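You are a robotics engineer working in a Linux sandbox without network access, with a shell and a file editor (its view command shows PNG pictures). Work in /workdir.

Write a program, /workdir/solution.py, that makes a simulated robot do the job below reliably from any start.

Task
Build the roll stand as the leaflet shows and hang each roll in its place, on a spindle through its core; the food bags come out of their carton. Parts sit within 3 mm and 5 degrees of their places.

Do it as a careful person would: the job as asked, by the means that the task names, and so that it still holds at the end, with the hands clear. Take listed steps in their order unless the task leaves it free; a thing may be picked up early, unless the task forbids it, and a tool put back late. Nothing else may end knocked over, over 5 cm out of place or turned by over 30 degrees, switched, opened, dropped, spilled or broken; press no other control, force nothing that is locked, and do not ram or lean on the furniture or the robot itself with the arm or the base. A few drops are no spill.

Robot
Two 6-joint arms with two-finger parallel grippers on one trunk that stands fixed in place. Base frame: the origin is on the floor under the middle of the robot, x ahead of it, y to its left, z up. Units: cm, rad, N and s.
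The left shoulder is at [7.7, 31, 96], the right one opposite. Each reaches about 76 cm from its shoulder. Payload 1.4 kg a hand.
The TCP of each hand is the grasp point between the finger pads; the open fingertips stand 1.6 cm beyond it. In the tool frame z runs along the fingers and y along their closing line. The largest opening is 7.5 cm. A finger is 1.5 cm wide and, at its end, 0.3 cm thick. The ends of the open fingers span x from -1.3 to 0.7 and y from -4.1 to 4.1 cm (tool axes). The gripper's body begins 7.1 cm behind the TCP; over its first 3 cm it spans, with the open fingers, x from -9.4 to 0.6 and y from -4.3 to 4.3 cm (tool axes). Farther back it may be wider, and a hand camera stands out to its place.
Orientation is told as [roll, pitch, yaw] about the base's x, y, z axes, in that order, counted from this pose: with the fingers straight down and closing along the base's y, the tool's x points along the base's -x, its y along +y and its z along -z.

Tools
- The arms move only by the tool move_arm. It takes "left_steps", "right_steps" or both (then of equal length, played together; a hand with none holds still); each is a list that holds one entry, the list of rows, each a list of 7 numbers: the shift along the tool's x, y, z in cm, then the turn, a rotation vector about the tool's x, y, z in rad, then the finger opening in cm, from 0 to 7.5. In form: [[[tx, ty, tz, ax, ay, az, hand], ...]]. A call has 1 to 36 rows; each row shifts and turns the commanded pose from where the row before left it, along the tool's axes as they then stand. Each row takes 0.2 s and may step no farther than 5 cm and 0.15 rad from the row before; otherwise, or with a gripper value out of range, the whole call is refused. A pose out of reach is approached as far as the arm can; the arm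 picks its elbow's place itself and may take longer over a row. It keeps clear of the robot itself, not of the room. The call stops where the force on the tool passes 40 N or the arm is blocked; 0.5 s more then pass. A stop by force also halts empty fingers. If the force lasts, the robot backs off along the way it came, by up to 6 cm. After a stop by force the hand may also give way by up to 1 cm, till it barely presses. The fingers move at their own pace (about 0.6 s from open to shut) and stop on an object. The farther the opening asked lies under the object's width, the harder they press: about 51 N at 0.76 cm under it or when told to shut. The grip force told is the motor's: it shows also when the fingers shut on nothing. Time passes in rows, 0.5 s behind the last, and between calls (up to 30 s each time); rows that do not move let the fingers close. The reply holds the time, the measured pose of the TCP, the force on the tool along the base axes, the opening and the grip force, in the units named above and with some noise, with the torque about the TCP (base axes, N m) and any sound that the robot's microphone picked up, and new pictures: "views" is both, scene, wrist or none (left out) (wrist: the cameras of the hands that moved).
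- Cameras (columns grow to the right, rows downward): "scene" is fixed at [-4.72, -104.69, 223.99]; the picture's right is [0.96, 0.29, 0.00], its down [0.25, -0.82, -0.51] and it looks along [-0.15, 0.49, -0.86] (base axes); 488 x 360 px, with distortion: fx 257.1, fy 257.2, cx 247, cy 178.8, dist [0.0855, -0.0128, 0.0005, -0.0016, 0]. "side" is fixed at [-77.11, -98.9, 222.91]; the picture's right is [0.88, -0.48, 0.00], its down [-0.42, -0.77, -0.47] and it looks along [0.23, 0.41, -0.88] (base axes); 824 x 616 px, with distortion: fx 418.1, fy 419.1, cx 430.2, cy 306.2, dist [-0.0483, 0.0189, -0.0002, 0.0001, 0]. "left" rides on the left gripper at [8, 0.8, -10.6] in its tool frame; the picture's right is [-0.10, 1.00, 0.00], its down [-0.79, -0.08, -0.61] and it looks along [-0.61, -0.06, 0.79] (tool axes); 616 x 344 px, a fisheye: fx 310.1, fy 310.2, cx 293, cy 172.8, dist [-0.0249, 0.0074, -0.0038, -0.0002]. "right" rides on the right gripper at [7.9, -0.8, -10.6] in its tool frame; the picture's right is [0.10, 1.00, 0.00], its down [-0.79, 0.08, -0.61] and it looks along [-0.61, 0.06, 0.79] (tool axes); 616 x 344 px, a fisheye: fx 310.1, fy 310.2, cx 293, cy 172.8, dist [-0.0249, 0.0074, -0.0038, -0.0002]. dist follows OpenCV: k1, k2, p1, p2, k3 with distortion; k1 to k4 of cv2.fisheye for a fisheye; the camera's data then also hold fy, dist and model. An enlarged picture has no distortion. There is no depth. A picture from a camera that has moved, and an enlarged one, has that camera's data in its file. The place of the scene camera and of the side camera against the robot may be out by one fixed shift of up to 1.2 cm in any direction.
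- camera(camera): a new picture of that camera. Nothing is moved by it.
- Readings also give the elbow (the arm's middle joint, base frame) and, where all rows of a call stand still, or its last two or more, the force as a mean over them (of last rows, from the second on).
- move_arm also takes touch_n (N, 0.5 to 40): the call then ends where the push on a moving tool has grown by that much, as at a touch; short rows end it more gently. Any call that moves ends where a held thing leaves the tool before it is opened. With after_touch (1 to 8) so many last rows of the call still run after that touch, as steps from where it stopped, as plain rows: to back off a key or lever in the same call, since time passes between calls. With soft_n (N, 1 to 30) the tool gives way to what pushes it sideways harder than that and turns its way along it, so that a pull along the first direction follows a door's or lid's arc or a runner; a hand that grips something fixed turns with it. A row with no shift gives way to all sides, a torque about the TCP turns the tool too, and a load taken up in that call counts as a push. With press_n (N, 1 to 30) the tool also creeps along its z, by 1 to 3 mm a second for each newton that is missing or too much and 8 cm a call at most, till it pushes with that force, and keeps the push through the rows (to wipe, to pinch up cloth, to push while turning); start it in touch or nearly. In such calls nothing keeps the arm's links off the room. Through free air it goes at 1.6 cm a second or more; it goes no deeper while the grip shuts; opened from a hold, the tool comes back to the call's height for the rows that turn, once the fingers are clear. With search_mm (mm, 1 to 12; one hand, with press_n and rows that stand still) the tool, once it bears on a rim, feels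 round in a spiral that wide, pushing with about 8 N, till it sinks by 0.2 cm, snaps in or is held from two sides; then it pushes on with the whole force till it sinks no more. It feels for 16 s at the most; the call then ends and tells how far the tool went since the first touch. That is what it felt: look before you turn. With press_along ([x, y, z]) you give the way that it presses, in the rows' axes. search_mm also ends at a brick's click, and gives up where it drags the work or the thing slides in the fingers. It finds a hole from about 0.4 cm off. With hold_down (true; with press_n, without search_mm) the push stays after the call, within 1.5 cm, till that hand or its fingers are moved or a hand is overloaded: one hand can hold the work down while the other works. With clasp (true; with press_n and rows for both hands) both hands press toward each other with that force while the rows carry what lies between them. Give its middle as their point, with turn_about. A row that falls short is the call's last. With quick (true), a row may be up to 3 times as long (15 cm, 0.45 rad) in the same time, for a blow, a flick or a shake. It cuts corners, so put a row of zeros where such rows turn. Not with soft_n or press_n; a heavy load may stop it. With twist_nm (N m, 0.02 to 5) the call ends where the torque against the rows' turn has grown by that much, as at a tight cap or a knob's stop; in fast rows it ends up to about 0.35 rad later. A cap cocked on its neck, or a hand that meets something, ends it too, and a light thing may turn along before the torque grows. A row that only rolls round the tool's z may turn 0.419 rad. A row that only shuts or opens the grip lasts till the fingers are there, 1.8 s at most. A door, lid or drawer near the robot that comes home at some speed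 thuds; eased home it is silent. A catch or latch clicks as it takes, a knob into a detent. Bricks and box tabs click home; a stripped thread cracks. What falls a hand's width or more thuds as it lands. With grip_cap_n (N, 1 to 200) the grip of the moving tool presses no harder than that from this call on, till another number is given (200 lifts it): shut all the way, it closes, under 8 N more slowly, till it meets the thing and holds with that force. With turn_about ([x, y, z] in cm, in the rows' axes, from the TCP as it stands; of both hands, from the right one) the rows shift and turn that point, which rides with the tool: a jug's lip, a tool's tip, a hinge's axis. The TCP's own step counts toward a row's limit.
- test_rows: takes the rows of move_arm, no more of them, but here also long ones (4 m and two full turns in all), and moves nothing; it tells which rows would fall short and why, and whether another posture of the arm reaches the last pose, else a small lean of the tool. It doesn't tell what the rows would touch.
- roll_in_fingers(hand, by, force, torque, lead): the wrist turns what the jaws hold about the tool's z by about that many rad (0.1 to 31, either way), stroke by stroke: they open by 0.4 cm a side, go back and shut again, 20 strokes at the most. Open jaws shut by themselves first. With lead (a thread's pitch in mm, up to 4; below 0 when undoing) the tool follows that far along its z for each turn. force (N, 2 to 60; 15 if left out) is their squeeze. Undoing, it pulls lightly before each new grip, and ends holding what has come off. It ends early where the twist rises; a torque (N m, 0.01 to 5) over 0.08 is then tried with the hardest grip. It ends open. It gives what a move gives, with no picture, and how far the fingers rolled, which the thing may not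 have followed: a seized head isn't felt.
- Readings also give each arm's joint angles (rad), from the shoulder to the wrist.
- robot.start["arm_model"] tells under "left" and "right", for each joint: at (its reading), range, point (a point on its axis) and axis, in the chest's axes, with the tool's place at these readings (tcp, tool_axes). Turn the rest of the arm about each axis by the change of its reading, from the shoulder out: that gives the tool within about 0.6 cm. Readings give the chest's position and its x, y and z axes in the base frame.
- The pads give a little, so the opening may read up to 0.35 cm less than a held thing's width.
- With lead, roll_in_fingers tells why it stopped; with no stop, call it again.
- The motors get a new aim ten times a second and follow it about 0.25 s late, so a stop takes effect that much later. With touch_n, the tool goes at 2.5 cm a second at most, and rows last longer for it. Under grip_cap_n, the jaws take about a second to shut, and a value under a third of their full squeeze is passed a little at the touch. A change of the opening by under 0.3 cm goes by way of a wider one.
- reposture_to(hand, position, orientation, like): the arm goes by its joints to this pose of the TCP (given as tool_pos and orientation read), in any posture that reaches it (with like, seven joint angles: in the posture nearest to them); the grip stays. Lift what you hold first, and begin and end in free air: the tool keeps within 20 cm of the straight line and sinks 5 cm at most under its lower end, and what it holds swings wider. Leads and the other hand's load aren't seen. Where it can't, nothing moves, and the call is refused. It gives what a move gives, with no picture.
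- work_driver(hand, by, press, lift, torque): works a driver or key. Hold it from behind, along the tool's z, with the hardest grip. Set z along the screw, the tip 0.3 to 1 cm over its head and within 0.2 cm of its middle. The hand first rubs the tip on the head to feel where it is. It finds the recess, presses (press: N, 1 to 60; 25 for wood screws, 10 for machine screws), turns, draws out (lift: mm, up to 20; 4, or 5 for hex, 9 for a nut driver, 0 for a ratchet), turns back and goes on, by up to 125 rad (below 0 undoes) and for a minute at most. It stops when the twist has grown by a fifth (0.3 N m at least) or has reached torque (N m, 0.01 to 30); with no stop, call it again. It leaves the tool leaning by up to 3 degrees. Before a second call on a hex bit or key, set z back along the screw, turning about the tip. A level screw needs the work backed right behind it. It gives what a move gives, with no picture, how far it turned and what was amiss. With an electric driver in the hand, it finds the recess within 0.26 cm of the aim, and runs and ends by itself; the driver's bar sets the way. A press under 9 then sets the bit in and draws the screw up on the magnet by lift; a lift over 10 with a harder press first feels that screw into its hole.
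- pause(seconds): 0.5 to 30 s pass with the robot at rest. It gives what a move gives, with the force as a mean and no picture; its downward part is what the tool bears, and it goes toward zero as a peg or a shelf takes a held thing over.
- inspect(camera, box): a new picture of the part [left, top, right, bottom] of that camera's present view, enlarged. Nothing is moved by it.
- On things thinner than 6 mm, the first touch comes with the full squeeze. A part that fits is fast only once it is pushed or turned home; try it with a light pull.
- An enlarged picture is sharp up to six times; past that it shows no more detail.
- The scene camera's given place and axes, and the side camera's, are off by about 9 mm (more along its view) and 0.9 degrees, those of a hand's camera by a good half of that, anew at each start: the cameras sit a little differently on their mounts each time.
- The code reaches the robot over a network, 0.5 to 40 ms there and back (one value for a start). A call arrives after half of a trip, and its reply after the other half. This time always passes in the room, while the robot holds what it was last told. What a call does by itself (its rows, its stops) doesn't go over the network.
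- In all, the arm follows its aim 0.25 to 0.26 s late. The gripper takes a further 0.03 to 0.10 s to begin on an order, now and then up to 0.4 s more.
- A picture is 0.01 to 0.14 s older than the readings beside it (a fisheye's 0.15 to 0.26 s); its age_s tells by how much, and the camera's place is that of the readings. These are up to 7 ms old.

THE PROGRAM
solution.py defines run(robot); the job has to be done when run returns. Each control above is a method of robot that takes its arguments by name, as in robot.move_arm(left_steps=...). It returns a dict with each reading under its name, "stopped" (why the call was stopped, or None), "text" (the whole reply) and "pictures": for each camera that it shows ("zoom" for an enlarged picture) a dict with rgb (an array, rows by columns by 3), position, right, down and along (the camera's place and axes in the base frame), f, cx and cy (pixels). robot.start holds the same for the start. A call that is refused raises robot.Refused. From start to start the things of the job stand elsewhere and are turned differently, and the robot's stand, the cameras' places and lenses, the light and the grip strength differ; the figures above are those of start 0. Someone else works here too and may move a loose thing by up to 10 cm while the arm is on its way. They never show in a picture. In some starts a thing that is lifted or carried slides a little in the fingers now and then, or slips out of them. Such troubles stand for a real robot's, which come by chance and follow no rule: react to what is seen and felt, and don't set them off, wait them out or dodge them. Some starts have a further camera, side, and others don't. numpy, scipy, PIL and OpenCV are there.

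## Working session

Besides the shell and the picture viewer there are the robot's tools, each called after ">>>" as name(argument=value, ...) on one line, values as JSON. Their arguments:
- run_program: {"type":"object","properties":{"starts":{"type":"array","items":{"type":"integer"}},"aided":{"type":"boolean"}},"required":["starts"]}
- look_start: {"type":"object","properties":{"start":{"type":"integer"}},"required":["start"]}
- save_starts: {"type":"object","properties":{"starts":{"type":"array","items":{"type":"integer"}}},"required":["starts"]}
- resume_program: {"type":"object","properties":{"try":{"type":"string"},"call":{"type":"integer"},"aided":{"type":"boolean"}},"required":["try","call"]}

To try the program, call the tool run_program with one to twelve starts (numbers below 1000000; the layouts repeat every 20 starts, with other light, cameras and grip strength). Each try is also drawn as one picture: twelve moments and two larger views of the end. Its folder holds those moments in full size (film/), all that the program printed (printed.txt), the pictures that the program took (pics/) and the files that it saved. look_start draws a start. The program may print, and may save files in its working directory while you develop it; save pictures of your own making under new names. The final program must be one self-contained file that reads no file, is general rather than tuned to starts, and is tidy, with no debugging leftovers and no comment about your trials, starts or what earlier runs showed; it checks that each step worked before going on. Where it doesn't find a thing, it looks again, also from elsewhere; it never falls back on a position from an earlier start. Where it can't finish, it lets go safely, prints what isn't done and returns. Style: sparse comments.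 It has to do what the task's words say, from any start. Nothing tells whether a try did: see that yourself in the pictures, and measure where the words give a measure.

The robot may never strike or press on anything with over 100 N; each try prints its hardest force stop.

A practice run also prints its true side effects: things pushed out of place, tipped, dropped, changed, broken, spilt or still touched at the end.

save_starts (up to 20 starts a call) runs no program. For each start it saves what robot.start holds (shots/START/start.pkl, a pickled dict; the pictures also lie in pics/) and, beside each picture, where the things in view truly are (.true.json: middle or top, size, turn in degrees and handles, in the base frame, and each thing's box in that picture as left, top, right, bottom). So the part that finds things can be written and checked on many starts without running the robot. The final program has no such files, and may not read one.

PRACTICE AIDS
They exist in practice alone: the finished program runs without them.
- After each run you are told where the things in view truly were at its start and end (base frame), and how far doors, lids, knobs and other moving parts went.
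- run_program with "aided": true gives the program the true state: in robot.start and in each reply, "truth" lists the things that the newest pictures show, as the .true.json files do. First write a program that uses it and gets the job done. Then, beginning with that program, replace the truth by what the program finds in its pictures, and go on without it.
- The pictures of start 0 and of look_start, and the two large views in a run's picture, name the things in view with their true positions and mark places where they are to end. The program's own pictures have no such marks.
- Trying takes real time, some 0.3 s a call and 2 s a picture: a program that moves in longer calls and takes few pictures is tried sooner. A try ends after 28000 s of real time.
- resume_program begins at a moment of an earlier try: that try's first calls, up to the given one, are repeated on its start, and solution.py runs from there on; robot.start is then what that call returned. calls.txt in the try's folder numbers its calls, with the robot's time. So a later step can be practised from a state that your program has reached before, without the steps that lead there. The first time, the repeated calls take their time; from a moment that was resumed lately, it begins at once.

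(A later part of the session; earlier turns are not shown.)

```bash
cd /workdir && cat src/i_rolls.py src/j_run.py z_run.py
```

```text
# ---------------------------------------------------------------- the rolls

SPINS = np.linspace(-1, 1, 21)
IN_CARTON = shift(-5.7, 0, 2.25)
HALF_OUT, DRAWN = shift(-9.8, 0, 2.25), shift(CARTON.low[0] - ROLL_HALF - 1.0, 0, 2.45)
SPINDLE_GRIPS = grips((-12.3, -6.1), (0.4, 1.15), LEANS[3:], (-0.6, -0.3, 0, 0.3, 0.6), best=(-12.3, 0.6), weights=(0.08, 1.5))
END_GRIP = grips(-12.3, 0.4, 0.7)[0][0]
SECOND_XS = (-6.5, -6, -5.5, -5, -4.5, -4)
IN_CORE = spread(0.6, 0.12, 0.06, 0, 0.1, 0.5)


class Berth(Slot):
    """Where a roll hangs on its spindle."""

    def __init__(self, name, x, seat):
        super().__init__(f"{name} roll", name, shift(x, 0, FLOOR + seat + SPINDLE_R - CORE_PLAY) @ ACROSS)
        self.depth = panel_top(x + 1) - seat

    def spun(self):
        """The hanging roll's poses, turned about its axis."""
        return (self.places[:, None] @ turn(X, SPINS)).reshape(-1, 4, 4)


def draw_grips(place, xs):
    """Grips on a roll at this place in the carton that keep the fingers off the carton's mouth."""
    grasps, cost = grips(xs, 0.4, LEANS, best=(xs[-1], 0.45))
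    keep = clearance(apply(place @ grasps, finger_skin(4.0)), [Part("carton", CARTON, shift())]) > 1.1
    return grasps[keep], cost[keep]


class Hanger(Builder):
    """Threads the rolls on their spindles and hangs them."""

    def __init__(self, robot):
        super().__init__(robot)
        self.berths = [Berth(*item) for item in zip(ROLLS, SPINDLE_X[::-1], SPINDLE_SEATS[::-1])]
        self.slots, self.carton = self.slots + self.berths, None

    def vacate(self, slot):
        if slot in self.berths and slot.parts:
            roll, spindle = slot.parts
            spindle.put(spindle.pose, roll)
        super().vacate(slot)

    def rest(self, spindle, roll):
        """Lets the spindle lie on the bottom of the core. Returns how far it is off the roll's middle."""
        x = (inv(roll.pose) @ spindle.pose)[0, 3]
        spindle.put(unspun(roll.pose) @ shift(x, 0, -CORE_PLAY), roll)
        return x

    def forward(self, rod):
        """Turns a held rod's axes so that its x points away from the hand's camera and its z toward the hand."""
        tool = inv(rod.place)
        self.reframe(rod, rod.pose @ turn(X, np.arctan2(tool[1, 2], -tool[2, 2])) @ turn(Z, np.pi * (tool[0, 0] > 0)))

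    def show(self, hand, near):
        """Goes to a pose near this one at which each camera sees the other hand's load well."""
        other = self.other(hand)
        poses = along(RANDOM.uniform(-13, 13, (900, 3))) @ near
        q, room = hand.solve(poses)
        merit = -0.02 * apart(near, poses) - 0.1 * self.overhang(poses @ hand.held.place)
        for viewer, viewer_at, holder, holder_at in ((hand, poses, other, other.pose), (other, other.pose, hand, poses)):
            p = apply(inv(viewer_at @ viewer.camera.place) @ holder_at @ holder.held.place, holder.held.shape.skin[::5])
            free = in_sight(viewer.camera.pose, p.reshape(-1, 3), self.limbs(viewer)).reshape(p.shape[:2])
            merit += np.log((viewer.lens.shows(p, 10) * free * np.minimum(1, 20 / np.linalg.norm(p, axis=2))).mean(1) + 0.03)
        order = np.argsort(-merit + 99 * (room < 0.05))[:80]
        self.go(hand, poses[order[np.argmax(self.gaps(hand, q[order]) > 3)]])

    def line_up(self, roll, grasp, start):
        """Holds the roll where the left hand, with this grip, can run a spindle into it from this far off.

        Returns the spindle's axes in the roll's, and how near to the middle the hands let it get.
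        """
        axes, xs = turn(Z, np.pi) @ turn(X, np.linspace(-1.75, 1.75, 11)), np.arange(0, -8.5, -0.1)
        tools = (roll.pose @ axes[:, None] @ shift(xs) @ grasp).reshape(-1, 4, 4)
        fingers = finger_skin(4 * SPINDLE_R)
        free = clearance(apply(tools, fingers), [roll], far=1.0) > 0.2
        free &= clearance(apply(tools, np.vstack([fingers, PALM.skin])), self.right.body, far=2.5) > 2.1
        free = free.reshape(len(axes), -1)
        axes, stops = axes[free.any(1)], xs[free[free.any(1)].argmax(1)]
        axes, stops = np.tile(axes, (3, 1, 1)), np.maximum(np.r_[stops, stops - 0.4, stops - 2], xs[-1])
        ways = axes[:, None] @ shift(np.linspace(-start - 2, stops, 4).T) @ grasp
        holds = np.tile(inv(roll.place), (len(ways), 1, 1, 1))
        found = len(ways) and self.meeting((self.right, holds), (self.left, ways), 0.8 * stops)
        if not found:
            raise Trouble(f"the hands find no place to thread the {roll.name} roll")
        pose, way = found
        if self.left.held:
            self.go(self.left, pose @ ways[way, 0])
        self.go(self.right, self.carrying(self.right, pose))
        return axes[way], stops[way]

    def run_in(self, roll, spindle, axis, stop):
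        """Pushes the held spindle along the core up to the stop, and leaves it there."""
        hand = self.left
        end, rested = raised(roll.pose @ axis @ shift(stop), -0.2), self.right.pose
        while apart(spindle.pose, end, 0) > 1.5:
            share = min(1.0, 9.0 / apart(spindle.pose, end, 0))
            target = self.carrying(hand, nudge(end, (1 - share) * offset(end, spindle.pose) * np.eye(6)[0]))
            self.slide(hand, target, pace=0.9, free=False)
            if apart(hand.pose, target, 10) > 1.8 or apart(self.right.pose, rested, 10) > 1.4:
                self.slide(hand, self.carrying(hand, roll.pose @ axis @ shift(-27)), pace=1.0, free=False)
                raise Trouble(f"the spindle does not run into the {roll.name} roll")
        self.slide(hand, self.carrying(hand, end), pace=0.4, free=False)
        self.let_go(hand, roll)
        spindle.doubt = IN_CORE
        return self.rest(spindle, roll)

    def thread(self, roll, spindle):
        left, start = self.left, ROLL_HALF + SPINDLE_HALF + 3.0
        self.forward(roll)
        self.forward(spindle)
        axis, stop = self.line_up(roll, inv(spindle.place), start)
        for _ in range(3):
            self.show(left, self.carrying(left, roll.pose @ axis @ shift(8 - start)))
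            fit = self.recheck(self.hands, {roll: unsure(roll), spindle: unsure(spindle)})
            if not fit or fit.support([spindle])[0] > 45:
                break
        if not fit:
            raise Trouble(f"the {roll.name} roll or its spindle has shifted in the fingers")
        self.go(left, self.carrying(left, roll.pose @ axis @ shift(-start)))
        for _ in range(3):
            self.settle(left, self.carrying(left, roll.pose @ axis @ shift(-start)), 0.25, 22)
            if not self.recheck(self.hands, {roll: roll.doubt + 0.1 * unsure(roll)}):
                raise Trouble(f"the {roll.name} roll has shifted in the fingers")
            if np.hypot(*apply(inv(roll.pose) @ spindle.pose, [SPINDLE_HALF, 0, 0])[1:]) < 0.35:
                break
        return self.run_in(roll, spindle, axis, stop)

    def centre(self, roll, spindle):
        """Takes the spindle by the end that stands out, with a slimmer grip, and pushes it on."""
        axis, stop = self.line_up(roll, END_GRIP, abs(self.rest(spindle, roll)) + 3)
        x = self.rest(spindle, roll)
        spindle.put(along(-CORE_PLAY * Z) @ roll.pose @ shift(x) @ axis, roll)
        self.take(self.left, spindle, END_GRIP)
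        return self.run_in(roll, spindle, axis, stop)

    def hang(self, hand, berth):
        roll, observer = hand.held, self.other(hand)
        spindle, = self.contents(roll)
        ease = self.ease(hand, roll, self.base.pose @ berth.spun(), inv(roll.place))
        side, spin = divmod(np.argmax(2 * ease - 0.5 * np.tile(abs(SPINS), 2)), len(SPINS))
        place, clear = berth.places[side], 2 * CORE_PLAY + berth.depth
        self.reframe(roll, roll.pose @ turn(X, -SPINS[spin]))

        def at(x, z):
            return self.carrying(hand, self.base.pose @ place @ shift(x, 0, z))

        self.go(hand, at(0, clear + 2.5))
        x, y, z = grid((6, 10, 12, 13), (-1, 1), (1, 4))
        self.watch(observer, [apply(self.base.pose @ place, np.c_[x, y, z])], span=(18, 28), steep=0.6, avoid=hand.ghost(at(0, 0)))
        self.rest(spindle, roll)
        doubts = {roll: unsure(roll), spindle: IN_CORE, self.base: NUDGED}
        self.align(hand, raised(place, clear + 1.2), 0.4, doubts)
        for _ in range(5):
            off = self.rest(spindle, roll)
            x = np.clip(-off, -0.45, 0.45)
            if offset(self.base.pose @ place, roll.pose)[2] > clear:
                self.settle(hand, at(x, clear + 0.6), 0.15, way=-0.5 * Z)
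            else:
                self.settle(hand, at(x, 2 * CORE_PLAY + 0.4), 0.1, 3, way=-0.4 * Z)
            self.slide(hand, at(x, CORE_PLAY), pace=0.5, free=False)
            off += offset(self.base.pose @ place, roll.pose)[0]
            spindle.put(self.base.pose @ place @ shift(off, 0, CORE_PLAY), self.base)
            shown = self.recheck([hand, observer], {roll: 0.3 * unsure(roll), spindle: IN_PLACE, self.base: 4 * SEEN})
            ends = apply(inv(self.base.pose @ place) @ spindle.pose, [(-GROOVE_Y, 0, 0), (GROOVE_Y, 0, 0)]) - (0, 0, CORE_PLAY)
            seated = shown and np.abs(ends[:, 1:]).max() < 0.55
            if seated and abs(ends[:, 0].mean()) < 0.14:
                break
            if seated:
                self.slide(hand, at(np.clip(ends[:, 0].mean(), -0.45, 0.45), CORE_PLAY), pace=0.4, free=False)
            self.rest(spindle, roll)
            self.slide(hand, raised(hand.pose, CORE_PLAY + 0.5 if seated else clear + 0.5), pace=0.6, free=False)
            if not seated:
                self.align(hand, raised(place, clear + 1.2), 0.3, doubts)
        else:
            self.slide(hand, raised(hand.pose, clear + 1))
            raise Trouble(f"the spindle of the {berth.label} does not settle in its slots")
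        self.settle(hand, at(0, 0.4), 0.08, 2, way=-0.4 * Z)
        self.slide(hand, at(0, 0.05), pace=0.3, free=False)
        self.let_go(hand, self.base)
        roll.place = place @ shift(offset(place, roll.place)[0])
        berth.parts = {roll: place, spindle: raised(place, CORE_PLAY)}
        self.audit(berth, [observer, hand])

    def packed(self, part):
        """Whether a part lies in the carton."""
        return (self.carton in self.things and part.name == "white"
                and clearance(apply(part.pose, part.shape.skin)[None], [self.carton])[0] < -0.4)

    def stow(self, roll):
        roll.holder, roll.place = self.carton, shift(apply(inv(self.carton.pose), roll.pose[:3, 3])[0], *IN_CARTON[1:3, 3])

    def strokes(self, roll, goals):
        """The merit and the grip of each stroke that draws the roll out: by its end at first, then near its middle."""
        if self.way_out(self.carton.pose[None])[0] < 0.4:
            return [NO_WAY]
        here, half_out, drawn = (self.carton.pose @ place[None] for place in (roll.place, HALF_OUT, DRAWN))
        if roll.place[0, 3] < HALF_OUT[0, 3] + 0.6:
            return [self.choose(self.right, roll, draw_grips(roll.place, SECOND_XS), [here, drawn, *goals])]
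        return [self.choose(self.right, roll, draw_grips(roll.place, (-9, -8.5)), [here, half_out]),
                self.choose(self.right, roll, draw_grips(HALF_OUT, SECOND_XS), [half_out, drawn, *goals])]

    def obstacles(self, part):
        return [other for other in self.around(part) if other.name not in ("board", "table")]

    def way_out(self, poses):
        """With the carton at each of these poses, how far the roll stays from other things as it comes out."""
        skin = apply(np.array([DRAWN, raised(DRAWN, 4)]), ROLLS["white"].skin).reshape(-1, 3)
        return clearance(apply(poses, skin), self.obstacles(self.carton), far=1.5)

    def carton_place(self, roll, goals):
        """A free place near by at which the roll can be drawn out."""
        carton = self.carton
        x, y, yaw = RANDOM.uniform((-6, -42, -0.8), (9, -24, 2.0), (4000, 3)).T
        here, places = carton.place, flat_pose(x, y, 0, yaw)
        places = places[clearance(apply(self.board.pose @ places, carton.shape.skin), self.obstacles(carton), far=1.0) > 0.9]
        places = places[self.way_out(self.board.pose @ places) > 0.8]
        feet = apply(places, box(CARTON.low[0], CARTON.high[0], -2.7, 2.7, 0, 0))
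        places = places[(ground(feet[..., 0] - 0.5, feet[..., 1] - 0.5) == 0).all(1)]
        ease = self.ease(self.right, roll, (self.board.pose @ places @ DRAWN)[:, None], draw_grips(HALF_OUT, [-5.5])[0][::3]).max(1)
        ways = [NO_WAY]
        toil = 0.02 * apart(here, places, 10) + 0.1 * self.overhang(self.board.pose @ places @ DRAWN)
        for k in np.argsort(toil - 1.2 * ease)[:60:3]:
            place = places[k]
            carton.place = place
            merit = min(merit for merit, _ in self.strokes(roll, goals))
            carton.place = here
            ways.append((min(merit, self.carton_grip(place)[0]) - toil[k], place))
        return best_of(ways)[1]

    def carton_grip(self, place):
        stages = [self.carton.pose[None], (self.board.pose @ place)[None]]
        return self.choose(self.right, self.carton, usual_grips(self.carton), stages)

    def move_carton(self, place):
        merit, grasp = NO_WAY if place is None else self.carton_grip(place)
        if np.isinf(merit):
            raise Trouble("the carton cannot be moved")
        self.take(self.right, self.carton, grasp)
        self.lift(self.right)
        self.put_down(self.right, place[None])

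    def unpack(self, roll, goals):
        """Draws the roll out of its carton, which is first set where there is room for that."""
        hand, carton = self.right, self.carton
        if min(merit for merit, _ in self.strokes(roll, goals)) < 0.5:
            self.move_carton(self.carton_place(roll, goals))
        for _ in range(3):
            (merit, grasp), *more = self.strokes(roll, goals)
            if np.isinf(merit):
                break
            self.take(hand, roll, grasp)
            start, end = hand.pose, carton.pose @ (raised(HALF_OUT, 0.15) @ shift(-0.2) if more else DRAWN)
            self.watch(self.left, ends_of(carton), span=(26, 45), avoid=hand.ghost(self.carrying(hand, end)))
            self.slide(hand, raised(start, 0.15), self.carrying(hand, end), pace=0.8)
            if not self.recheck(self.hands, {carton: FOUND}) or apart(roll.pose, end, 5) > 1.5:
                self.slide(hand, raised(start, 0.15), pace=0.8)
                self.let_go(hand, carton)
                self.forget(carton)
                raise Trouble("the food bags do not come out of their carton")
            if not more:
                return self.lift(hand)
            self.let_go(hand, carton)
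            self.stow(roll)
        raise Trouble("the food bags cannot be reached in their carton")

    def load(self, berth):
        """Brings a roll and a spindle together and hangs them."""
        if not self.named(berth.name):
            raise Trouble(f"the {berth.label} is missing")
        (roll,), goals = self.named(berth.name), [self.base.pose @ berth.spun()]
        if self.right.held is roll and not self.serves(self.right, goals):
            self.put_back(self.right)
        if roll.holder is self.carton:
            self.unpack(roll, goals)
        errands = [(roll, self.plan(roll, usual_grips(roll), goals, [self.right])[1])]
        if not self.contents(roll):
            free = [spindle for spindle in self.named("spindle") if spindle.holder in self.hands] or [
                spindle for spindle in self.named("spindle") if spindle.holder in (self.board, self.base) and not self.slot_of(spindle)]
            if not free:
                raise Trouble("a spindle is missing")
            _, steps, spindle = best_of([(*self.plan(spindle, SPINDLE_GRIPS, [], [self.left]), spindle) for spindle in free])
            errands.append((spindle, steps))
        for part, steps in sorted(errands, key=lambda errand: -len(errand[1] or ())):
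            self.fetch(part, steps)
        if not self.contents(roll):
            self.thread(roll, self.left.held)
        spindle, = self.contents(roll)
        self.forward(roll)
        if self.rest(spindle, roll) > 0.9:
            self.centre(roll, spindle)
        self.hang(self.right, berth)


# ---------------------------------------------------------------- the whole job

class Job(Hanger):
    """Does one step after another, and picks up the thread after a setback."""

    def survey(self):
        self.find_board()
        self.place_trunk()
        self.missing = laid_out(self.board)
        self.base, self.carton = self.missing[:2]
        self.missing.append(Part("white", ROLLS["white"], IN_CARTON, self.carton))
        self.missing[-1].doubt = SEEN
        self.retrieve()

    def guesses(self, part):
        """Places in the board's axes at which a missing part may well be."""
        places = [inv(self.board.pose) @ part.pose]
        if part.shape is SPINDLE:
            for roll in [roll for name in ROLLS for roll in self.named(name) if not self.slot_of(roll)]:
                if np.linalg.norm(roll.pose[:3, 3] - part.pose[:3, 3]) < 20:
                    places += list(inv(self.board.pose) @ unspun(roll.pose) @ shift(np.arange(-15, 16, 3), 0, -CORE_PLAY))
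        slides = (0, -3, 3, -6, 6) if part.shape in (PANEL, RAIL, SPINDLE) else (0,)
        return places + [place @ shift(x) for x in slides for place in rests(part)]

    def nest(self, part):
        """Notes what a part that has been found lies in, and which way round the base is to be built on."""
        if self.packed(part):
            self.stow(part)
        if part is self.base and len(self.family(part)) == 1 and not -0.75 * np.pi < heading(part.pose) <= 0.25 * np.pi:
            part.place = part.place @ turn(Z, np.pi)
        for roll in [roll for name in ROLLS for roll in self.named(name) if part.shape is SPINDLE]:
            ends = apply(inv(roll.pose) @ part.pose, [(-ROLL_HALF, 0, 0), (ROLL_HALF, 0, 0)])
            if np.linalg.norm(ends[:, 1:], axis=1).max() < CORE_R and abs(ends[:, 0]).min() < 1.3 * ROLL_HALF:
                self.rest(part, roll)

    def retrieve(self):
        """Looks for all that is missing. What is not found stays missing."""
        for part in list(self.missing):
            if part in self.missing and self.find(part, self.guesses(part)):
                self.nest(part)

    def step(self):
        """Does the next thing that is to be done; tells whether there was one."""
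        if self.base not in self.things:
            raise Trouble("the base is missing")
        slot = next((slot for slot in self.slots if not slot.parts), None)
        if slot in self.berths:
            self.load(slot)
        elif slot in self.notches:
            self.fill(slot)
        elif slot and any(later.parts for later in self.notches):
            raise Trouble(f"the {slot.label} is out of place under the rails")
        elif slot:
            self.fill(slot, self.grooves[1] if slot is self.grooves[0] else None)
        elif self.carton.home is not None and (abs(offset(self.carton.home, self.carton.place)) > (2.5, 2.5, 9, 9, 9, 0.3)).any():
            self.move_carton(self.carton.home)
        else:
            for slot in self.slots[::-1]:
                self.audit(slot, self.hands)
            return False
        return True

    def recover(self, setbacks):
        """Finds out how things stand. After every second setback in a row, rolls and spindles are taken up afresh."""
        for hand in self.hands:
            self.relax(hand)
            if hand.held and self.packed(hand.held):
                roll = hand.held
                self.let_go(hand, self.carton)
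                self.stow(roll)
            self.rise(hand, 1.5)
        for hand, part in [(hand, hand.held) for hand in self.hands if hand.held]:
            seen = self.seek(self.other(hand), part)
            for thing in self.contents(part):
                if seen and not self.seek(self.other(hand), thing):
                    self.forget(thing)
            if not seen or part is self.carton or (setbacks % 2 == 0 and isinstance(part.shape, Rod)):
                self.put_back(hand)
            if not seen:
                self.forget(part)
        if self.base in self.things and not self.seek(min(self.hands, key=lambda hand: bool(hand.held)), self.base):
            self.forget(self.base)
        self.retrieve()

    def work(self):
        setbacks = 0
        for _ in range(45):
            try:
                if self.base is None:
                    self.survey()
                elif setbacks:
                    self.recover(setbacks)
                if not self.step():
                    return True
                setbacks = 0
            except (Trouble, self.robot.Refused) as trouble:
                print(f"Setback: {trouble}.")
                setbacks += 1
                if setbacks > 7:
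                    break
        return False

    def withdraw(self):
        """Sets down what is still held, and takes the hands clear of the work."""
        for hand in self.hands * 3:
            try:
                if hand.held:
                    self.put_back(hand)
                self.park(hand)
            except (Trouble, self.robot.Refused) as trouble:
                print(f"Setback: {trouble}.")


def run(robot):
    job = Job(robot)
    done = job.work()
    job.withdraw()
    undone = [slot.label for slot in job.slots if not slot.parts] or ["putting the carton back and the last check"]
    print("The stand is built and the rolls hang." if done else f"Not done: {', '.join(undone)}.")
_KEY=dict(base='stand base',panel='panel',rail='rail',spindle='spindle',carton='carton',silver='silver',brown='brown',blue='blue',white='white')
def _true_board(T):
    pan=sorted([t['centre'] for t in T if 'panel' in t['name']],key=lambda c:-c[1]);br=[t['centre'] for t in T if 'brown' in t['name']]
    if len(pan)<2 or not br: return None
    d=np.array(pan[0])-br[0];yaw=np.arctan2(-d[0],d[1])
    return flat_pose(*(np.array(pan[0][:2])-42.5*np.array([-np.sin(yaw),np.cos(yaw)])),BOARD_Z,yaw)
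def _truth(self,parts,tag='=TRUE'):
    B=_TRUTH.get('board')
    if B is None or 'now' not in _TRUTH: return
    for p in parts:
        if not isinstance(p,Part): continue
        mid=apply(inv(self.board.pose)@p.pose,(p.shape.low+p.shape.high)/2)
        c=[(apply(inv(B),t['centre']),t) for t in _TRUTH['now'] if _KEY.get(p.name,'?') in t['name'] and not (p.name=='white' and 'carton' in t['name'])]
        if c:
            v,t=min(c,key=lambda a:np.linalg.norm(a[0]-mid))
            dy=(np.degrees(heading(inv(self.board.pose)@p.pose))-t['yaw']+np.degrees(heading(B))+45)%90-45
            bad=np.linalg.norm(mid-v)>(1.5 if p.name=='carton' else 0.7) or (abs(dy)>3 and abs(p.pose[2,0])<0.5 and abs(p.pose[2,1])<0.2)
            log(f"    {'WRONG' if bad and tag=='=SEEN' else tag} {p.name} ({_v(v,1)}) tilt {t['tilt']} h {t['foot_top_z'][1]-t['foot_top_z'][0]:.1f} err ({_v(mid-v,1)}|{dy:.1f})")
def _after(name,fn):
    old=getattr(Job,name)
    def g(self,*a,**k):
        r=old(self,*a,**k);fn(self,r,*a,**k);return r
    setattr(Job,name,g)
def _before(name,fn):
    old=getattr(Job,name)
    def g(self,*a,**k):
        fn(self,*a,**k);return old(self,*a,**k)
    setattr(Job,name,g)
_after('recheck',lambda s,r,hands,doubts,views=None:_truth(s,list(doubts)+[t for t in s.limbs(*s.hands) if t in s.things and t not in doubts],'=SEEN' if r else '=TRUE'))
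_after('find',lambda s,r,part,g:(log('FOUND' if r else 'NOTFOUND',part.name,_fmt(part.place)),_truth(s,[part],'=SEEN')))
_before('let_go',lambda s,hand,holder:log('RELEASE',hand.held.name,_d(offset(np.eye(4),inv(holder.pose)@hand.held.pose)),'F',_v(hand.force,0)))
_before('take',lambda s,hand,part,g:log('TAKE',hand.name,part.name,f"x{-g[0,3]*np.sign(g[0,0]):.1f} z{g[2,3]:.1f} l{np.arcsin(-g[0,2]*np.sign(g[0,0])):.1f} s{np.arcsin(g[2,1]):.1f}"))
def _dump(s,what):
    keep,s.recent=s.recent,[];dump(f"step{_N['call']:03d}",dict(cell=s,truth=_TRUTH,n=_N));s.recent=keep;log(what,f"t={_N['t']:.0f}")
_before('step',lambda s:_dump(s,'STEP'))
_before('recover',lambda s,n:_dump(s,f'RECOVER {n}'))
_rel=Job.relocate
def _r(s,part,views,bias):
    p=part.place;dump(f"reloc{_N['call']:03d}",dict(cell=s,part=part,views=views,truth=_TRUTH));_rel(s,part,views,bias);log('RELOCATE',part.name,_d(offset(p,part.place)))
Job.relocate=_r
_det=Job.detect
def _dd(s,part,views,guesses):
    if s.base is not None and (_N['call']>25 or len(views)>4): dump(f"det{_N['call']:03d}{part.name}",dict(cell=s,part=part,views=views,guesses=guesses,truth=_TRUTH))
    return _det(s,part,views,guesses)
Job.detect=_dd
_print=print
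def print(*a):
    log('PRINT',*a)
    if str(a[0]).startswith('Setback'): log(traceback.format_exc())
    _print(_N['call'],*a)
KEEP=False
class _Un(pickle.Unpickler):
    def persistent_load(s,k): return None if k=='robot' else globals()[k[6:]] if k.startswith('class:') else _SHAPES.get(k)
RESUME=None
#RESUME#
_run=run
def run(robot):
    global Job
    r=_Robot(robot)
    if RESUME:
        d=_Un(open(RESUME,'rb')).load();c=d['cell'];c.robot=r;c.recent=[];_TRUTH.update(d['truth']);_N.update(d['n'])
        _J=Job;Job=lambda r:c
    elif 'truth' in robot.start:
        tr=robot.start['truth'];_TRUTH['board']=_true_board(tr['things'] if isinstance(tr,dict) else tr)
    try: _run(r)
    except Exception as e: log(traceback.format_exc());_print('CRASH',_N['call'],repr(e))
    _print(_N['call'],_N['t'],round(time.time()-_T0))
```

```bash
cd /workdir && cat src/d_hand.py src/e_cell.py z_dev.py
```

```text
# ---------------------------------------------------------------- hands

OPEN = 7.5
ARM_RADIUS = 4.5
BODY_SKIN = np.vstack([PALM.skin, CAMERA.skin])


def finger_skin(opening):
    half = np.asarray(opening)[..., None, None] / 2 * Y
    return np.concatenate([FINGERS[side].skin + side * half for side in (-1, 1)], -2)


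class Hand:
    """An arm with its gripper and camera. Its true pose is its reading plus errors learnt from the pictures."""

    FRICTION = np.radians([0.12, 0.28, 0.16, 0.14, 0.14, 0.14])
    # Sigmas of the joints' offsets, their sag, the tool's offset, the shoulder's, and a rest that holds only nearby.
    ERRORS = np.r_[np.radians([0.6, 0.7, 0.8, 2.2, 2.2, 1.5, 0, 0.7, 0.7, 1.5, 2, 1]),
                   [0.3] * 3, [0.01] * 3, 1.2, 1.2, 0.5, 0.008, 0.008, 0.025, [0.09] * 3, [0.003] * 3]

    def __init__(self, name, start):
        self.name, self.side = name, 1 if name == "left" else -1
        self.chain = Chain(start["arm_model"][name], np.array(start["chest position"]))
        self.mean, self.cov = np.zeros(30), np.eye(30)
        self.fingers = [Part("finger", FINGERS[side], np.eye(4), self) for side in (-1, 1)]
        self.body = self.fingers + [Part("palm", PALM, np.eye(4), self), Part("camera", CAMERA, np.eye(4), self)]
        lengths = np.linalg.norm(np.diff(self.chain.points[1:], axis=0), axis=1)
        self.links = [plain(OTHER, rings([(-3, ARM_RADIUS), (n + 3, ARM_RADIUS)], 8)) for n in lengths]
        self.held, self.girth, self.opening = None, 0.0, OPEN
        self.lag, self.drag, self.seen_at = np.zeros((3, 6))
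        self.read(start)
        self.command = self.reading
        picture = start["pictures"][name]
        self.camera = Part("camera", None, inv(self.reading) @ camera_pose(picture), self)
        self.gains = white_balance(picture)
        self.lens = View(picture, self.camera, self.gains)

    def read(self, reply):
        self.reading = along(reply[self.name + "_tool_pos"])
        self.reading[:3, :3] = Rotation.from_euler("xyz", reply[self.name + "_orientation"]).as_matrix()
        self.reading = self.reading @ FINGERS_DOWN
        self.q = self.chain.solve(self.reading)[0]
        self.width, self.force = reply[self.name + "_width"], np.array(reply[self.name + "_force"])
        for finger, side in zip(self.fingers, (-1, 1)):
            finger.place = shift(y=side * max(self.width, 0) / 2)
        self.place = self.pose_at(self.q)
        self.arm = self.arm_at(self.q)

    def arm_at(self, q):
        joints = self.chain.joints(q)[1]
        return [Part("arm", link, along(a) @ pointing(b - a)) for link, a, b in zip(self.links, joints[1:], joints[2:])]

    def ghost(self, pose):
        """The arm and the gripper as they will stand with the tool at this pose."""
        return self.arm_at(self.solve(pose)[0]) + [Part(part.name, part.shape, pose @ part.place) for part in self.body]

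    @property
    def pose(self):
        return self.place

    def rides(self, other):
        return self is other

    def nearness(self, q):
        return np.exp(-np.linalg.norm(q - self.seen_at, axis=-1) / 0.6)

    def slopes(self, q):
        """How each unknown error moves the tool at these joint angles, in the tool's axes."""
        T, points, axes = self.chain.joints(q)
        R, tcp = T[..., :3, :3], T[..., None, :3, 3]
        joints = np.concatenate([np.cross(axes, tcp - points) @ R, axes @ R], -1)
        load = (axes * np.cross((tcp + points[..., 5:, :]) / 2 - points, -Z)).sum(-1, keepdims=True) / 40
        shoulder = np.block([[R, 0 * R], [np.cross(np.eye(3), tcp - points[..., :1, :]) @ R, R]])
        tool = np.broadcast_to(np.eye(6), joints.shape)
        rest = tool * self.nearness(q)[..., None, None]
        return np.concatenate([joints, joints * load, tool, shoulder, rest], -2) * self.ERRORS[:, None]

    def pose_at(self, q):
        return nudge(self.chain.pose(q), self.mean @ self.slopes(q))

    def solve(self, T):
        """Joint angles that truly bring the tool to these poses, and the room left to the limits."""
        q, room = self.chain.solve(T)
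        for _ in range(2):
            q, room = self.chain.solve(T @ inv(nudge(np.eye(4), self.mean @ self.slopes(q))))
        return q, room

    def reaches(self, *poses):
        """The least room over stacks of poses, element by element."""
        return np.min([self.solve(T)[1] for T in np.broadcast_arrays(*poses)], axis=0)

    def way_to(self, *poses):
        """Joint angles along straight lines from here through these poses."""
        path, room = self.solve(line(self.pose, *poses))
        if room[1:].min() < min(room[0], 0) - 0.03:
            raise Trouble(f"the {self.name} hand cannot reach along its way")
        return np.vstack([self.q, path[1:]])

    def doubt(self):
        """The covariance of the tool's true pose, before a look."""
        keep = np.r_[np.ones(24), np.full(6, 0.9 * self.nearness(self.q))]
        self.mean, self.cov = self.mean * keep, self.cov * np.outer(keep, keep) + np.diag(1 - keep ** 2)
        self.seen_at = self.q
        self.place = self.pose_at(self.q)
        A = self.slopes(self.q)
        return A.T @ self.cov @ A

    def learn(self, cov):
        """Takes in that a look has put the tool at self.place, with this covariance."""
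        A = self.slopes(self.q)
        before = A.T @ self.cov @ A
        gain = self.cov @ A @ inv(before)
        self.mean = self.mean + gain @ offset(self.pose_at(self.q), self.place)
        self.cov = self.cov - gain @ (before - cov) @ gain.T

    def shoulder(self):
        return self.chain.points[0] + (self.mean * self.ERRORS)[18:21]

    def bones(self, q):
        """Points along the arm's links."""
        points = self.chain.joints(q)[1]
        shares = np.linspace(0.2, 1, 5)[:, None]
        links = [points[..., k:k + 1, :] * (1 - shares) + points[..., k + 1:k + 2, :] * shares for k in (1, 2)]
        return np.concatenate(links + [points[..., 4:, :]], -2)

    def rows(self, path, pace):
        """The poses to command along a path of joint angles, with friction and lag allowed for."""
        poses = self.chain.pose(path)
        steps = offset(poses[:-1], poses[1:])
        cost = np.maximum(np.linalg.norm(steps[:, :3], axis=1), 27 * np.linalg.norm(steps[:, 3:], axis=1)) / pace
        way = np.r_[0, np.cumsum(cost)]
        share = np.linspace(0, 1, int(1.25 * way[-1]) + 3)
        eased = way[-1] * (share - np.sin(2 * np.pi * share) / (8 * np.pi))
        q = np.stack([np.interp(eased, way, joint) for joint in path.T], -1)
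        drags = []
        for step in np.diff(q, axis=0):
            self.drag = np.clip(self.drag + 4 * step, -self.FRICTION, self.FRICTION)
            drags.append(self.drag)
        q = q[1:] + self.lag + drags
        return self.chain.pose(np.clip(q, self.chain.limits[:, 0] + 0.004, self.chain.limits[:, 1] - 0.004))


# ---------------------------------------------------------------- moving

FAR, SAFE_X = 7.5, -12.0
JOINT_LEVERS = np.array([45, 50, 35, 25, 22, 15])


def clearance(points, parts, radius=0.0, far=FAR):
    """For each set of balls of this radius, how far it stays from the parts, up to far."""
    gaps = np.full(len(points), far + radius)
    low, high = points.min(1) - gaps[:, None], points.max(1) + gaps[:, None]
    for part in parts:
        pose, shape = part.pose, part.shape
        corners = apply(pose, box(*np.c_[shape.low, shape.high].ravel()))
        rows = np.flatnonzero(((low < corners.max(0)) & (high > corners.min(0))).all(1))
        local = apply(inv(pose), points[rows])
        row, k = np.nonzero(np.maximum(shape.low - local, local - shape.high).max(2) < gaps[rows, None])
        for some in np.array_split(np.arange(len(row)), len(row) // 5000 + 1):
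            np.minimum.at(gaps, rows[row[some]], shape.distance(local[row[some], k[some]]))
    return gaps - radius


class Cell:
    """The robot among the things that it knows of."""

    def __init__(self, robot):
        self.robot = robot
        self.hands = self.left, self.right = [Hand(name, robot.start) for name in ("left", "right")]
        self.board, self.trunk = Part("board", BOARD, np.eye(4)), Part("trunk", TRUNK, np.eye(4))
        shapes = {"rack": RACK, "chocks": CHOCKS, "leaflet": LEAFLET, "table": TABLE, "wall": WALL}
        self.fixtures = [self.board, self.trunk] + [Part(*item, np.eye(4), self.board) for item in shapes.items()]
        self.things, self.missing = [], []

    def other(self, hand):
        return self.left if hand is self.right else self.right

    def limbs(self, *hands):
        """The parts of these arms, and what they carry."""
        return [p for hand in hands for p in hand.body + hand.arm + [t for t in self.things if t.rides(hand)]]

    def still(self):
        return self.fixtures + [t for t in self.things if not any(t.rides(hand) for hand in self.hands)]

    def call(self, control, **arguments):
        reply = getattr(self.robot, control)(**arguments)
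        for hand in self.hands:
            hand.read(reply)
        return reply

    def send(self, hand, poses, **options):
        """Commands these poses in turn. Returns None, or why the arm did not get through them."""
        if apart(hand.command, poses[0], 30) > 4.4:
            poses = np.concatenate([line(hand.command, poses[0])[1:-1], poses])
        for some in np.array_split(poses, -(-len(poses) // 36)):
            steps = offset(np.concatenate([hand.command[None], some[:-1]]), some)
            rows = np.c_[steps, np.full(len(steps), hand.opening)].tolist()
            reply = self.call("move_arm", **{hand.name + "_steps": [rows]}, **options)
            hand.command = some[-1]
            if reply["stopped"] or "as far as the arm can" in reply["text"]:
                hand.command = hand.reading
                return reply["stopped"] or "out of reach"
        return None

    def follow(self, hand, path, pace, free=True, **options):
        """Goes along joint angles. In free air, what the arm falls short by is added to later commands."""
        stopped = self.send(hand, hand.rows(path, pace), **options)
        if free and not stopped:
            hand.lag = np.clip(hand.lag + 0.7 * (path[-1] - hand.q), -0.06, 0.06)
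        self.check_hold(hand)
        return stopped

    def check_hold(self, hand):
        if hand.held and hand.width < 0.5 * hand.girth:
            part, hand.held = hand.held, None
            self.forget(part)
            raise Trouble(f"the {part.name} slipped out of the {hand.name} hand")

    def forget(self, part):
        """The part, and what goes with it, is no longer where it was thought to be."""
        part.put(part.pose, self.board)
        lost = [part] + [thing for thing in self.things if thing.rides(part) and thing is not part]
        self.things = [thing for thing in self.things if thing not in lost]
        self.missing += lost

    def contents(self, part):
        return [thing for thing in self.things if thing.holder is part]

    def reframe(self, rod, pose):
        """Gives a round part other axes, and leaves it and its contents where they are."""
        inside = [(thing, thing.pose) for thing in self.contents(rod)]
        rod.doubt = carried(rod.doubt, inv(rod.pose) @ pose)
        rod.put(pose, rod.holder)
        for thing, kept in inside:
            thing.put(kept, rod)

    def relax(self, hand):
        """Stops pressing on whatever the hand touches."""
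        self.follow(hand, np.array([hand.q] * 2), 1.0, free=False)

    def slide(self, hand, *targets, pace=1.5, **options):
        """Goes along straight lines."""
        return self.follow(hand, hand.way_to(*targets), pace, **options)

    def settle(self, hand, target, within=0.15, lever=10.0, way=-Z):
        """Goes to a pose in free air till the readings agree. Each go has a run-up, so that friction acts alike."""
        (goal, before), room = hand.solve(np.array([target, along(-way) @ target]))
        before = goal + np.copysign(np.maximum(abs(before - goal), hand.FRICTION), before - goal) * (room[1] > 0.01)
        for attempt in range(5):
            if apart(hand.pose, target, lever) < within * 1.15 ** attempt:
                return
            stopped = self.follow(hand, np.vstack([hand.way_to(hand.pose_at(before)), goal]), 0.8)
            if stopped:
                raise Trouble(f"the {hand.name} hand was stopped: {stopped}")

    def jaws(self, hand, opening, **options):
        hand.opening = float(np.clip(opening, 0, OPEN))
        self.send(hand, np.array([hand.command] * 3), **options)

    def skin(self, hand):
        """Points all over the gripper and its load, in the tool's axes."""
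        loads = [apply(inv(hand.pose) @ t.pose, t.shape.skin) for t in self.things if t.rides(hand)]
        return np.vstack([finger_skin(hand.width), BODY_SKIN] + loads)

    def gaps(self, hand, q, skin=None, parts=None, far=FAR):
        """For each row of joint angles, how far arm and skin stay from the parts, up to far."""
        skin = self.skin(hand) if skin is None else skin
        parts = self.still() + self.limbs(self.other(hand)) if parts is None else parts
        bones = clearance(hand.bones(q), [part for part in parts if part is not self.trunk], ARM_RADIUS, far)
        return np.minimum(clearance(apply(hand.pose_at(q), skin), parts, far=far), bones)

    def overhang(self, poses):
        """How far these poses are from the part of the table on which a falling thing would stay."""
        return np.maximum(SAFE_X - (inv(self.board.pose) @ poses)[..., 0, 3], 0)

    def level(self, hand):
        """Whether something lies loose in the hand's load, so that it must not tilt."""
        return bool(hand.held and self.contents(hand.held))

    def route(self, hand, goal, margin):
        """A free path of joint angles to the goal, or None. It keeps the margin but for near its ends."""
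        straight = self.level(hand)
        ends = np.array([hand.q, hand.solve(goal)[0]])
        slack = np.minimum(self.gaps(hand, ends) - 0.3, margin)
        share = np.clip(RANDOM.uniform(-0.4, 1.4, (160, 1)), 0, 1)
        if straight:
            between = nudge(hand.pose, share * offset(hand.pose, goal))
        else:
            between = hand.pose_at(ends[0] + share * (ends[1] - ends[0]) + RANDOM.normal(0, 0.12, (160, 6)))
        aside = RANDOM.uniform((-18, -16, -4), (10, 16, 24), (160, 3)) * RANDOM.uniform(0.2, 1, (160, 1))
        q, room = hand.solve(along(aside) @ between)
        nodes = np.vstack([ends, q[room > 0.02]])
        if hand.held:
            overhang = self.overhang(hand.pose_at(nodes) @ hand.held.place)
            nodes = nodes[overhang < overhang[:2].max() + 1 + 8 * max(2 - margin, 0)]

        def leg(a, b):
            if straight:
                path, room = hand.solve(line(hand.pose_at(a), hand.pose_at(b), step=2.0))
            else:
                path, room = np.linspace(a, b, int(np.linalg.norm((b - a) * JOINT_LEVERS) / 1.8) + 2), np.ones(3)
            away = np.linalg.norm((path[:, None] - ends) * JOINT_LEVERS, axis=2)
            need = np.minimum((slack + 0.1 * away).min(1), margin)
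            return path if (room[1:-1] > 0).all() and (self.gaps(hand, path, far=margin + 0.1) >= need).all() else None

        legs = {(0, 1): leg(*ends)}
        if legs[0, 1] is not None:
            return legs[0, 1]
        nodes = np.vstack([ends, nodes[2:][self.gaps(hand, nodes[2:], far=margin + 0.1) > margin]])
        cost = cdist(nodes * JOINT_LEVERS, nodes * JOINT_LEVERS) + 4
        while len(legs) < 120:
            before = dijkstra(cost, indices=0, return_predecessors=True)[1]
            if before[1] < 0:
                break
            way = [1]
            while way[0]:
                way.insert(0, before[way[0]])
            for a, b in zip(way, way[1:]):
                if (a, b) not in legs:
                    legs[a, b] = leg(nodes[a], nodes[b])
                if legs[a, b] is None:
                    cost[a, b] = cost[b, a] = 0
                    near = np.linalg.norm((nodes[:, None] - nodes[[a, b]]) * JOINT_LEVERS, axis=2) < 10
                    cost[np.ix_(*near.T)] *= 1.3
                    break
            else:
                return np.vstack([legs[pair] for pair in zip(way, way[1:])])
        return None

    def rise(self, hand, margin):
        """Takes the hand straight up out of a tight place, if that way is free."""
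        poses = raised(hand.pose, np.arange(15.0))
        q, room = hand.solve(poses)
        gaps = self.gaps(hand, q, far=margin + 0.1)
        free = np.logical_and.accumulate((gaps > min(gaps[0], 0.7) - 0.35) & (room > min(room[0], 0) - 0.02))
        best = np.argmax(np.where(free, gaps, -np.inf))
        if gaps[best] > gaps[0] + 0.3:
            self.slide(hand, poses[best], touch_n=30)

    def go(self, hand, goal, margin=2.5):
        """Goes to a pose around whatever is in the way."""
        if hand.reaches(goal) < -0.01:
            raise Trouble(f"the {hand.name} hand cannot reach its goal")
        self.make_room(hand, goal[None])
        for share in (1.0, 0.8, 0.5, 0.3):
            path = self.route(hand, goal, margin * share)
            if path is not None:
                stopped = self.follow(hand, path, 2.0 if self.level(hand) else 2.6 if hand.held else 3.6)
                if stopped:
                    raise Trouble(f"the {hand.name} hand was stopped: {stopped}")
                return
            self.rise(hand, margin)
            if not self.other(hand).held:
                self.park(self.other(hand))
        raise Trouble(f"no free way for the {hand.name} hand")

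    def make_room(self, hand, poses):
        """Parks the other hand if it is empty and near these poses."""
        other = self.other(hand)
        if not other.held and self.gaps(hand, hand.solve(poses)[0], parts=self.limbs(other)).min() < 2.5:
            self.park(other)

    def park(self, hand):
        y, yaw, lean = grid(np.arange(26, 50, 4.0), (-0.4, 0, 0.4), (0, 0.25))
        poses = flat_pose(26, hand.side * y, 104, yaw) @ turn(Y, -lean) @ FINGERS_DOWN
        q, room = hand.solve(poses)
        goal = poses[np.argmax(np.minimum(self.gaps(hand, q), 5) + 0.1 * y - abs(yaw) - lean - 99 * (room < 0.04))]
        if apart(hand.pose, goal) < 3:
            return
        for margin in (3.0, 2.0, 1.5, 1.0):
            path = self.route(hand, goal, margin)
            if path is not None and not self.follow(hand, path, 3.0):
                return
            self.rise(hand, 3.0)
        raise Trouble(f"the {hand.name} hand cannot get out of the way")


# ================================================================ development only
import pickle, time, traceback, os
np.set_printoptions(precision=2, suppress=True, linewidth=200)
import warnings; warnings.filterwarnings('ignore')
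_T0 = time.time(); _LOG = open("log.txt", "w"); _N = dict(call=0, look=0, t=0.0); _TRUTH = {}
def log(*a):
    _LOG.write(' '.join([f"c{_N['call']}", *map(str, a)]) + '\n'); _LOG.flush()
def _v(v, n=2): return ','.join(f"{round(float(x), n) + 0:g}" for x in v)
def _fmt(T):
    return f"({_v(T[:3, 3], 1)}|{_v(np.degrees(Rotation.from_matrix(T[:3, :3]).as_euler('xyz')), 0)})"
def _d(d):
    return f"({_v(d[:3])}|{_v(np.degrees(d[3:]), 1)})"
class _Robot:
    def __init__(self, robot): self._r = robot; self.start = robot.start; self.Refused = robot.Refused
    def __getattr__(self, name):
        def f(**kw):
            r = getattr(self._r, name)(**kw); _N['call'] += 1; _N['t'] = r.get('t', _N['t'])
            if 'truth' in r:
                tr = r['truth']; _TRUTH['now'] = tr['things'] if isinstance(tr, dict) else tr
            for k, p in r.get('pictures', {}).items(): _N['pic_' + k] = p
            odd = [l for l in r['text'].split('\n') if not l.startswith(('left_', 'right_', 't:', 'chest', 'left joints', 'right joints')) and l.strip()]
            if name == 'move_arm' and (r['stopped'] or (odd and not r.get('pictures'))): log('   reply', r['stopped'], odd)
            return r
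        return f
def _overlay(view, parts, wanted):
    m = outline(view, parts, wanted); im = cv2.resize((255 * np.clip(view.rgb[..., ::-1] / 255, 0, 1) ** 0.7).astype(np.uint8), None, fx=1.5, fy=1.5, interpolation=cv2.INTER_CUBIC)
    if len(m['uv']):
        pl, me = edges_near(view, m, 4, 3); hit = ((np.abs(pl) < 1.3) & (me > 0.06)).any(1)
        for uv, h in zip(m['uv'], hit):
            cv2.circle(im, tuple(((uv + .5) * 24 - 8).astype(int)), 13, (0, 255, 0) if h else (0, 0, 255), -1, cv2.LINE_AA, 4)
    return im
class _Pick(pickle.Pickler):
    def persistent_id(self, o):
        if isinstance(o, _Robot): return 'robot'
        if isinstance(o, Shape):
            for k, v in _SHAPES.items():
                if v is o: return k
        if isinstance(o, type) and o.__name__ in globals() and globals()[o.__name__] is o and o.__module__ == Part.__module__: return 'class:' + o.__name__
    def reducer_override(self, o):
        if isinstance(o, View): return _blank, (View,), {k: (v.astype(np.uint8) if k == 'rgb' else v) for k, v in {**o.__dict__, 'rgb': o.rgb.clip(0, 255).round()}.items() if k not in ('colours', 'akin')}
        return NotImplemented
_blank = object.__new__
_SHAPES = {**{k: v for k, v in globals().items() if isinstance(v, Shape)}, **{'roll:' + k: v for k, v in ROLLS.items()}, **{f'finger:{k}': v for k, v in FINGERS.items()}}
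def dump(name, o):
    with open(name + '.pkl', 'wb') as f: _Pick(f).dump(o)
_fit_init = Fit.__init__
def _fit(self, views, parts, wanted, doubts, *a, **k):
    t = time.time(); _N['look'] += 1; n = _N['look']
    if KEEP: dump(f"fit{n:03d}", dict(views=views, parts=parts, wanted=wanted, doubts=doubts))
    _fit_init(self, views, parts, wanted, doubts, *a, **k)
    if any(m.name == 'camera' and m.holder is None for m in doubts): _N['look'] -= 1; return
    log(f" fit{n} {time.time() - t:.1f}s", *[f"{c}:{s:.2f}" for c, s in (self.support(wanted, v) for v in views)])
    for m, o in zip(self.movers, self.origins):
        ps = [p for p in wanted if p.rides(m)] if isinstance(m, Part) else []
        sup = ' '.join(f"{c}:{s:.2f}" for c, s in (self.support(ps), self.support(ps, across=True))) if ps else ''
        minor = isinstance(m, Part) and m.doubt is not None and np.allclose(doubts[m], loosened(m, m.doubt))
        log(f"    {'~' if minor else '*'}{m.name} {_d(offset(o, m.place))} sd {_d(np.sqrt(np.diag(self.doubt(m))))} {sup}")
    cv2.imwrite(f"fit{n:03d}.jpg", np.vstack([cv2.resize(i, (924, i.shape[0] * 924 // i.shape[1])) for i in (_overlay(v, parts, wanted) for v in views)]), [cv2.IMWRITE_JPEG_QUALITY, 85])
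Fit.__init__ = _fit
KEEP = True
def _trace(cls, *names):
    for name in names:
        def wrap_(f, name=name):
            def g(self, *a, **k):
                def show(x): return x.label if hasattr(x, 'label') else x.name if hasattr(x, 'name') else _fmt(x) if isinstance(x, np.ndarray) and x.shape == (4, 4) else f"{x:.2f}" if isinstance(x, float) else x if isinstance(x, (str, int, bool)) else '.'
                log(name, *map(show, a), {kk: show(v) for kk, v in k.items()} or '')
                try: r = f(self, *a, **k)
                except Trouble as e:
                    log('  !!', name, e); raise
                if name in ('settle', 'slide', 'go'):
                    h = a[0]; tg = [x for x in a[1:] if isinstance(x, np.ndarray)][-1]
                    log('    ->', r or '', 'off', _d(offset(tg, h.pose) @ block_diag(tg[:3, :3].T, tg[:3, :3].T)), 'F', _v(h.force, 0), 'w', h.width)
                elif name == 'jaws': log('    -> w', a[0].width)
                elif isinstance(r, (float, bool, str, int, np.bool_)): log('    ->', round(r, 2) if isinstance(r, float) else r, *([_fmt(a[0].place)] if name == 'try_place' else []))
                return r
            return g
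        if hasattr(cls, name): setattr(cls, name, wrap_(getattr(cls, name)))
_trace(Job,'go','park','calibrate','find_board','watch','slide','settle','jaws','find','scan','try_place','let_go','insert','align','fill','recheck','rise',
       'lift','put_down','put_back','show','line_up','run_in','thread','centre','hang','unpack','move_carton','load','enter','audit','seek','sight','forget')
```

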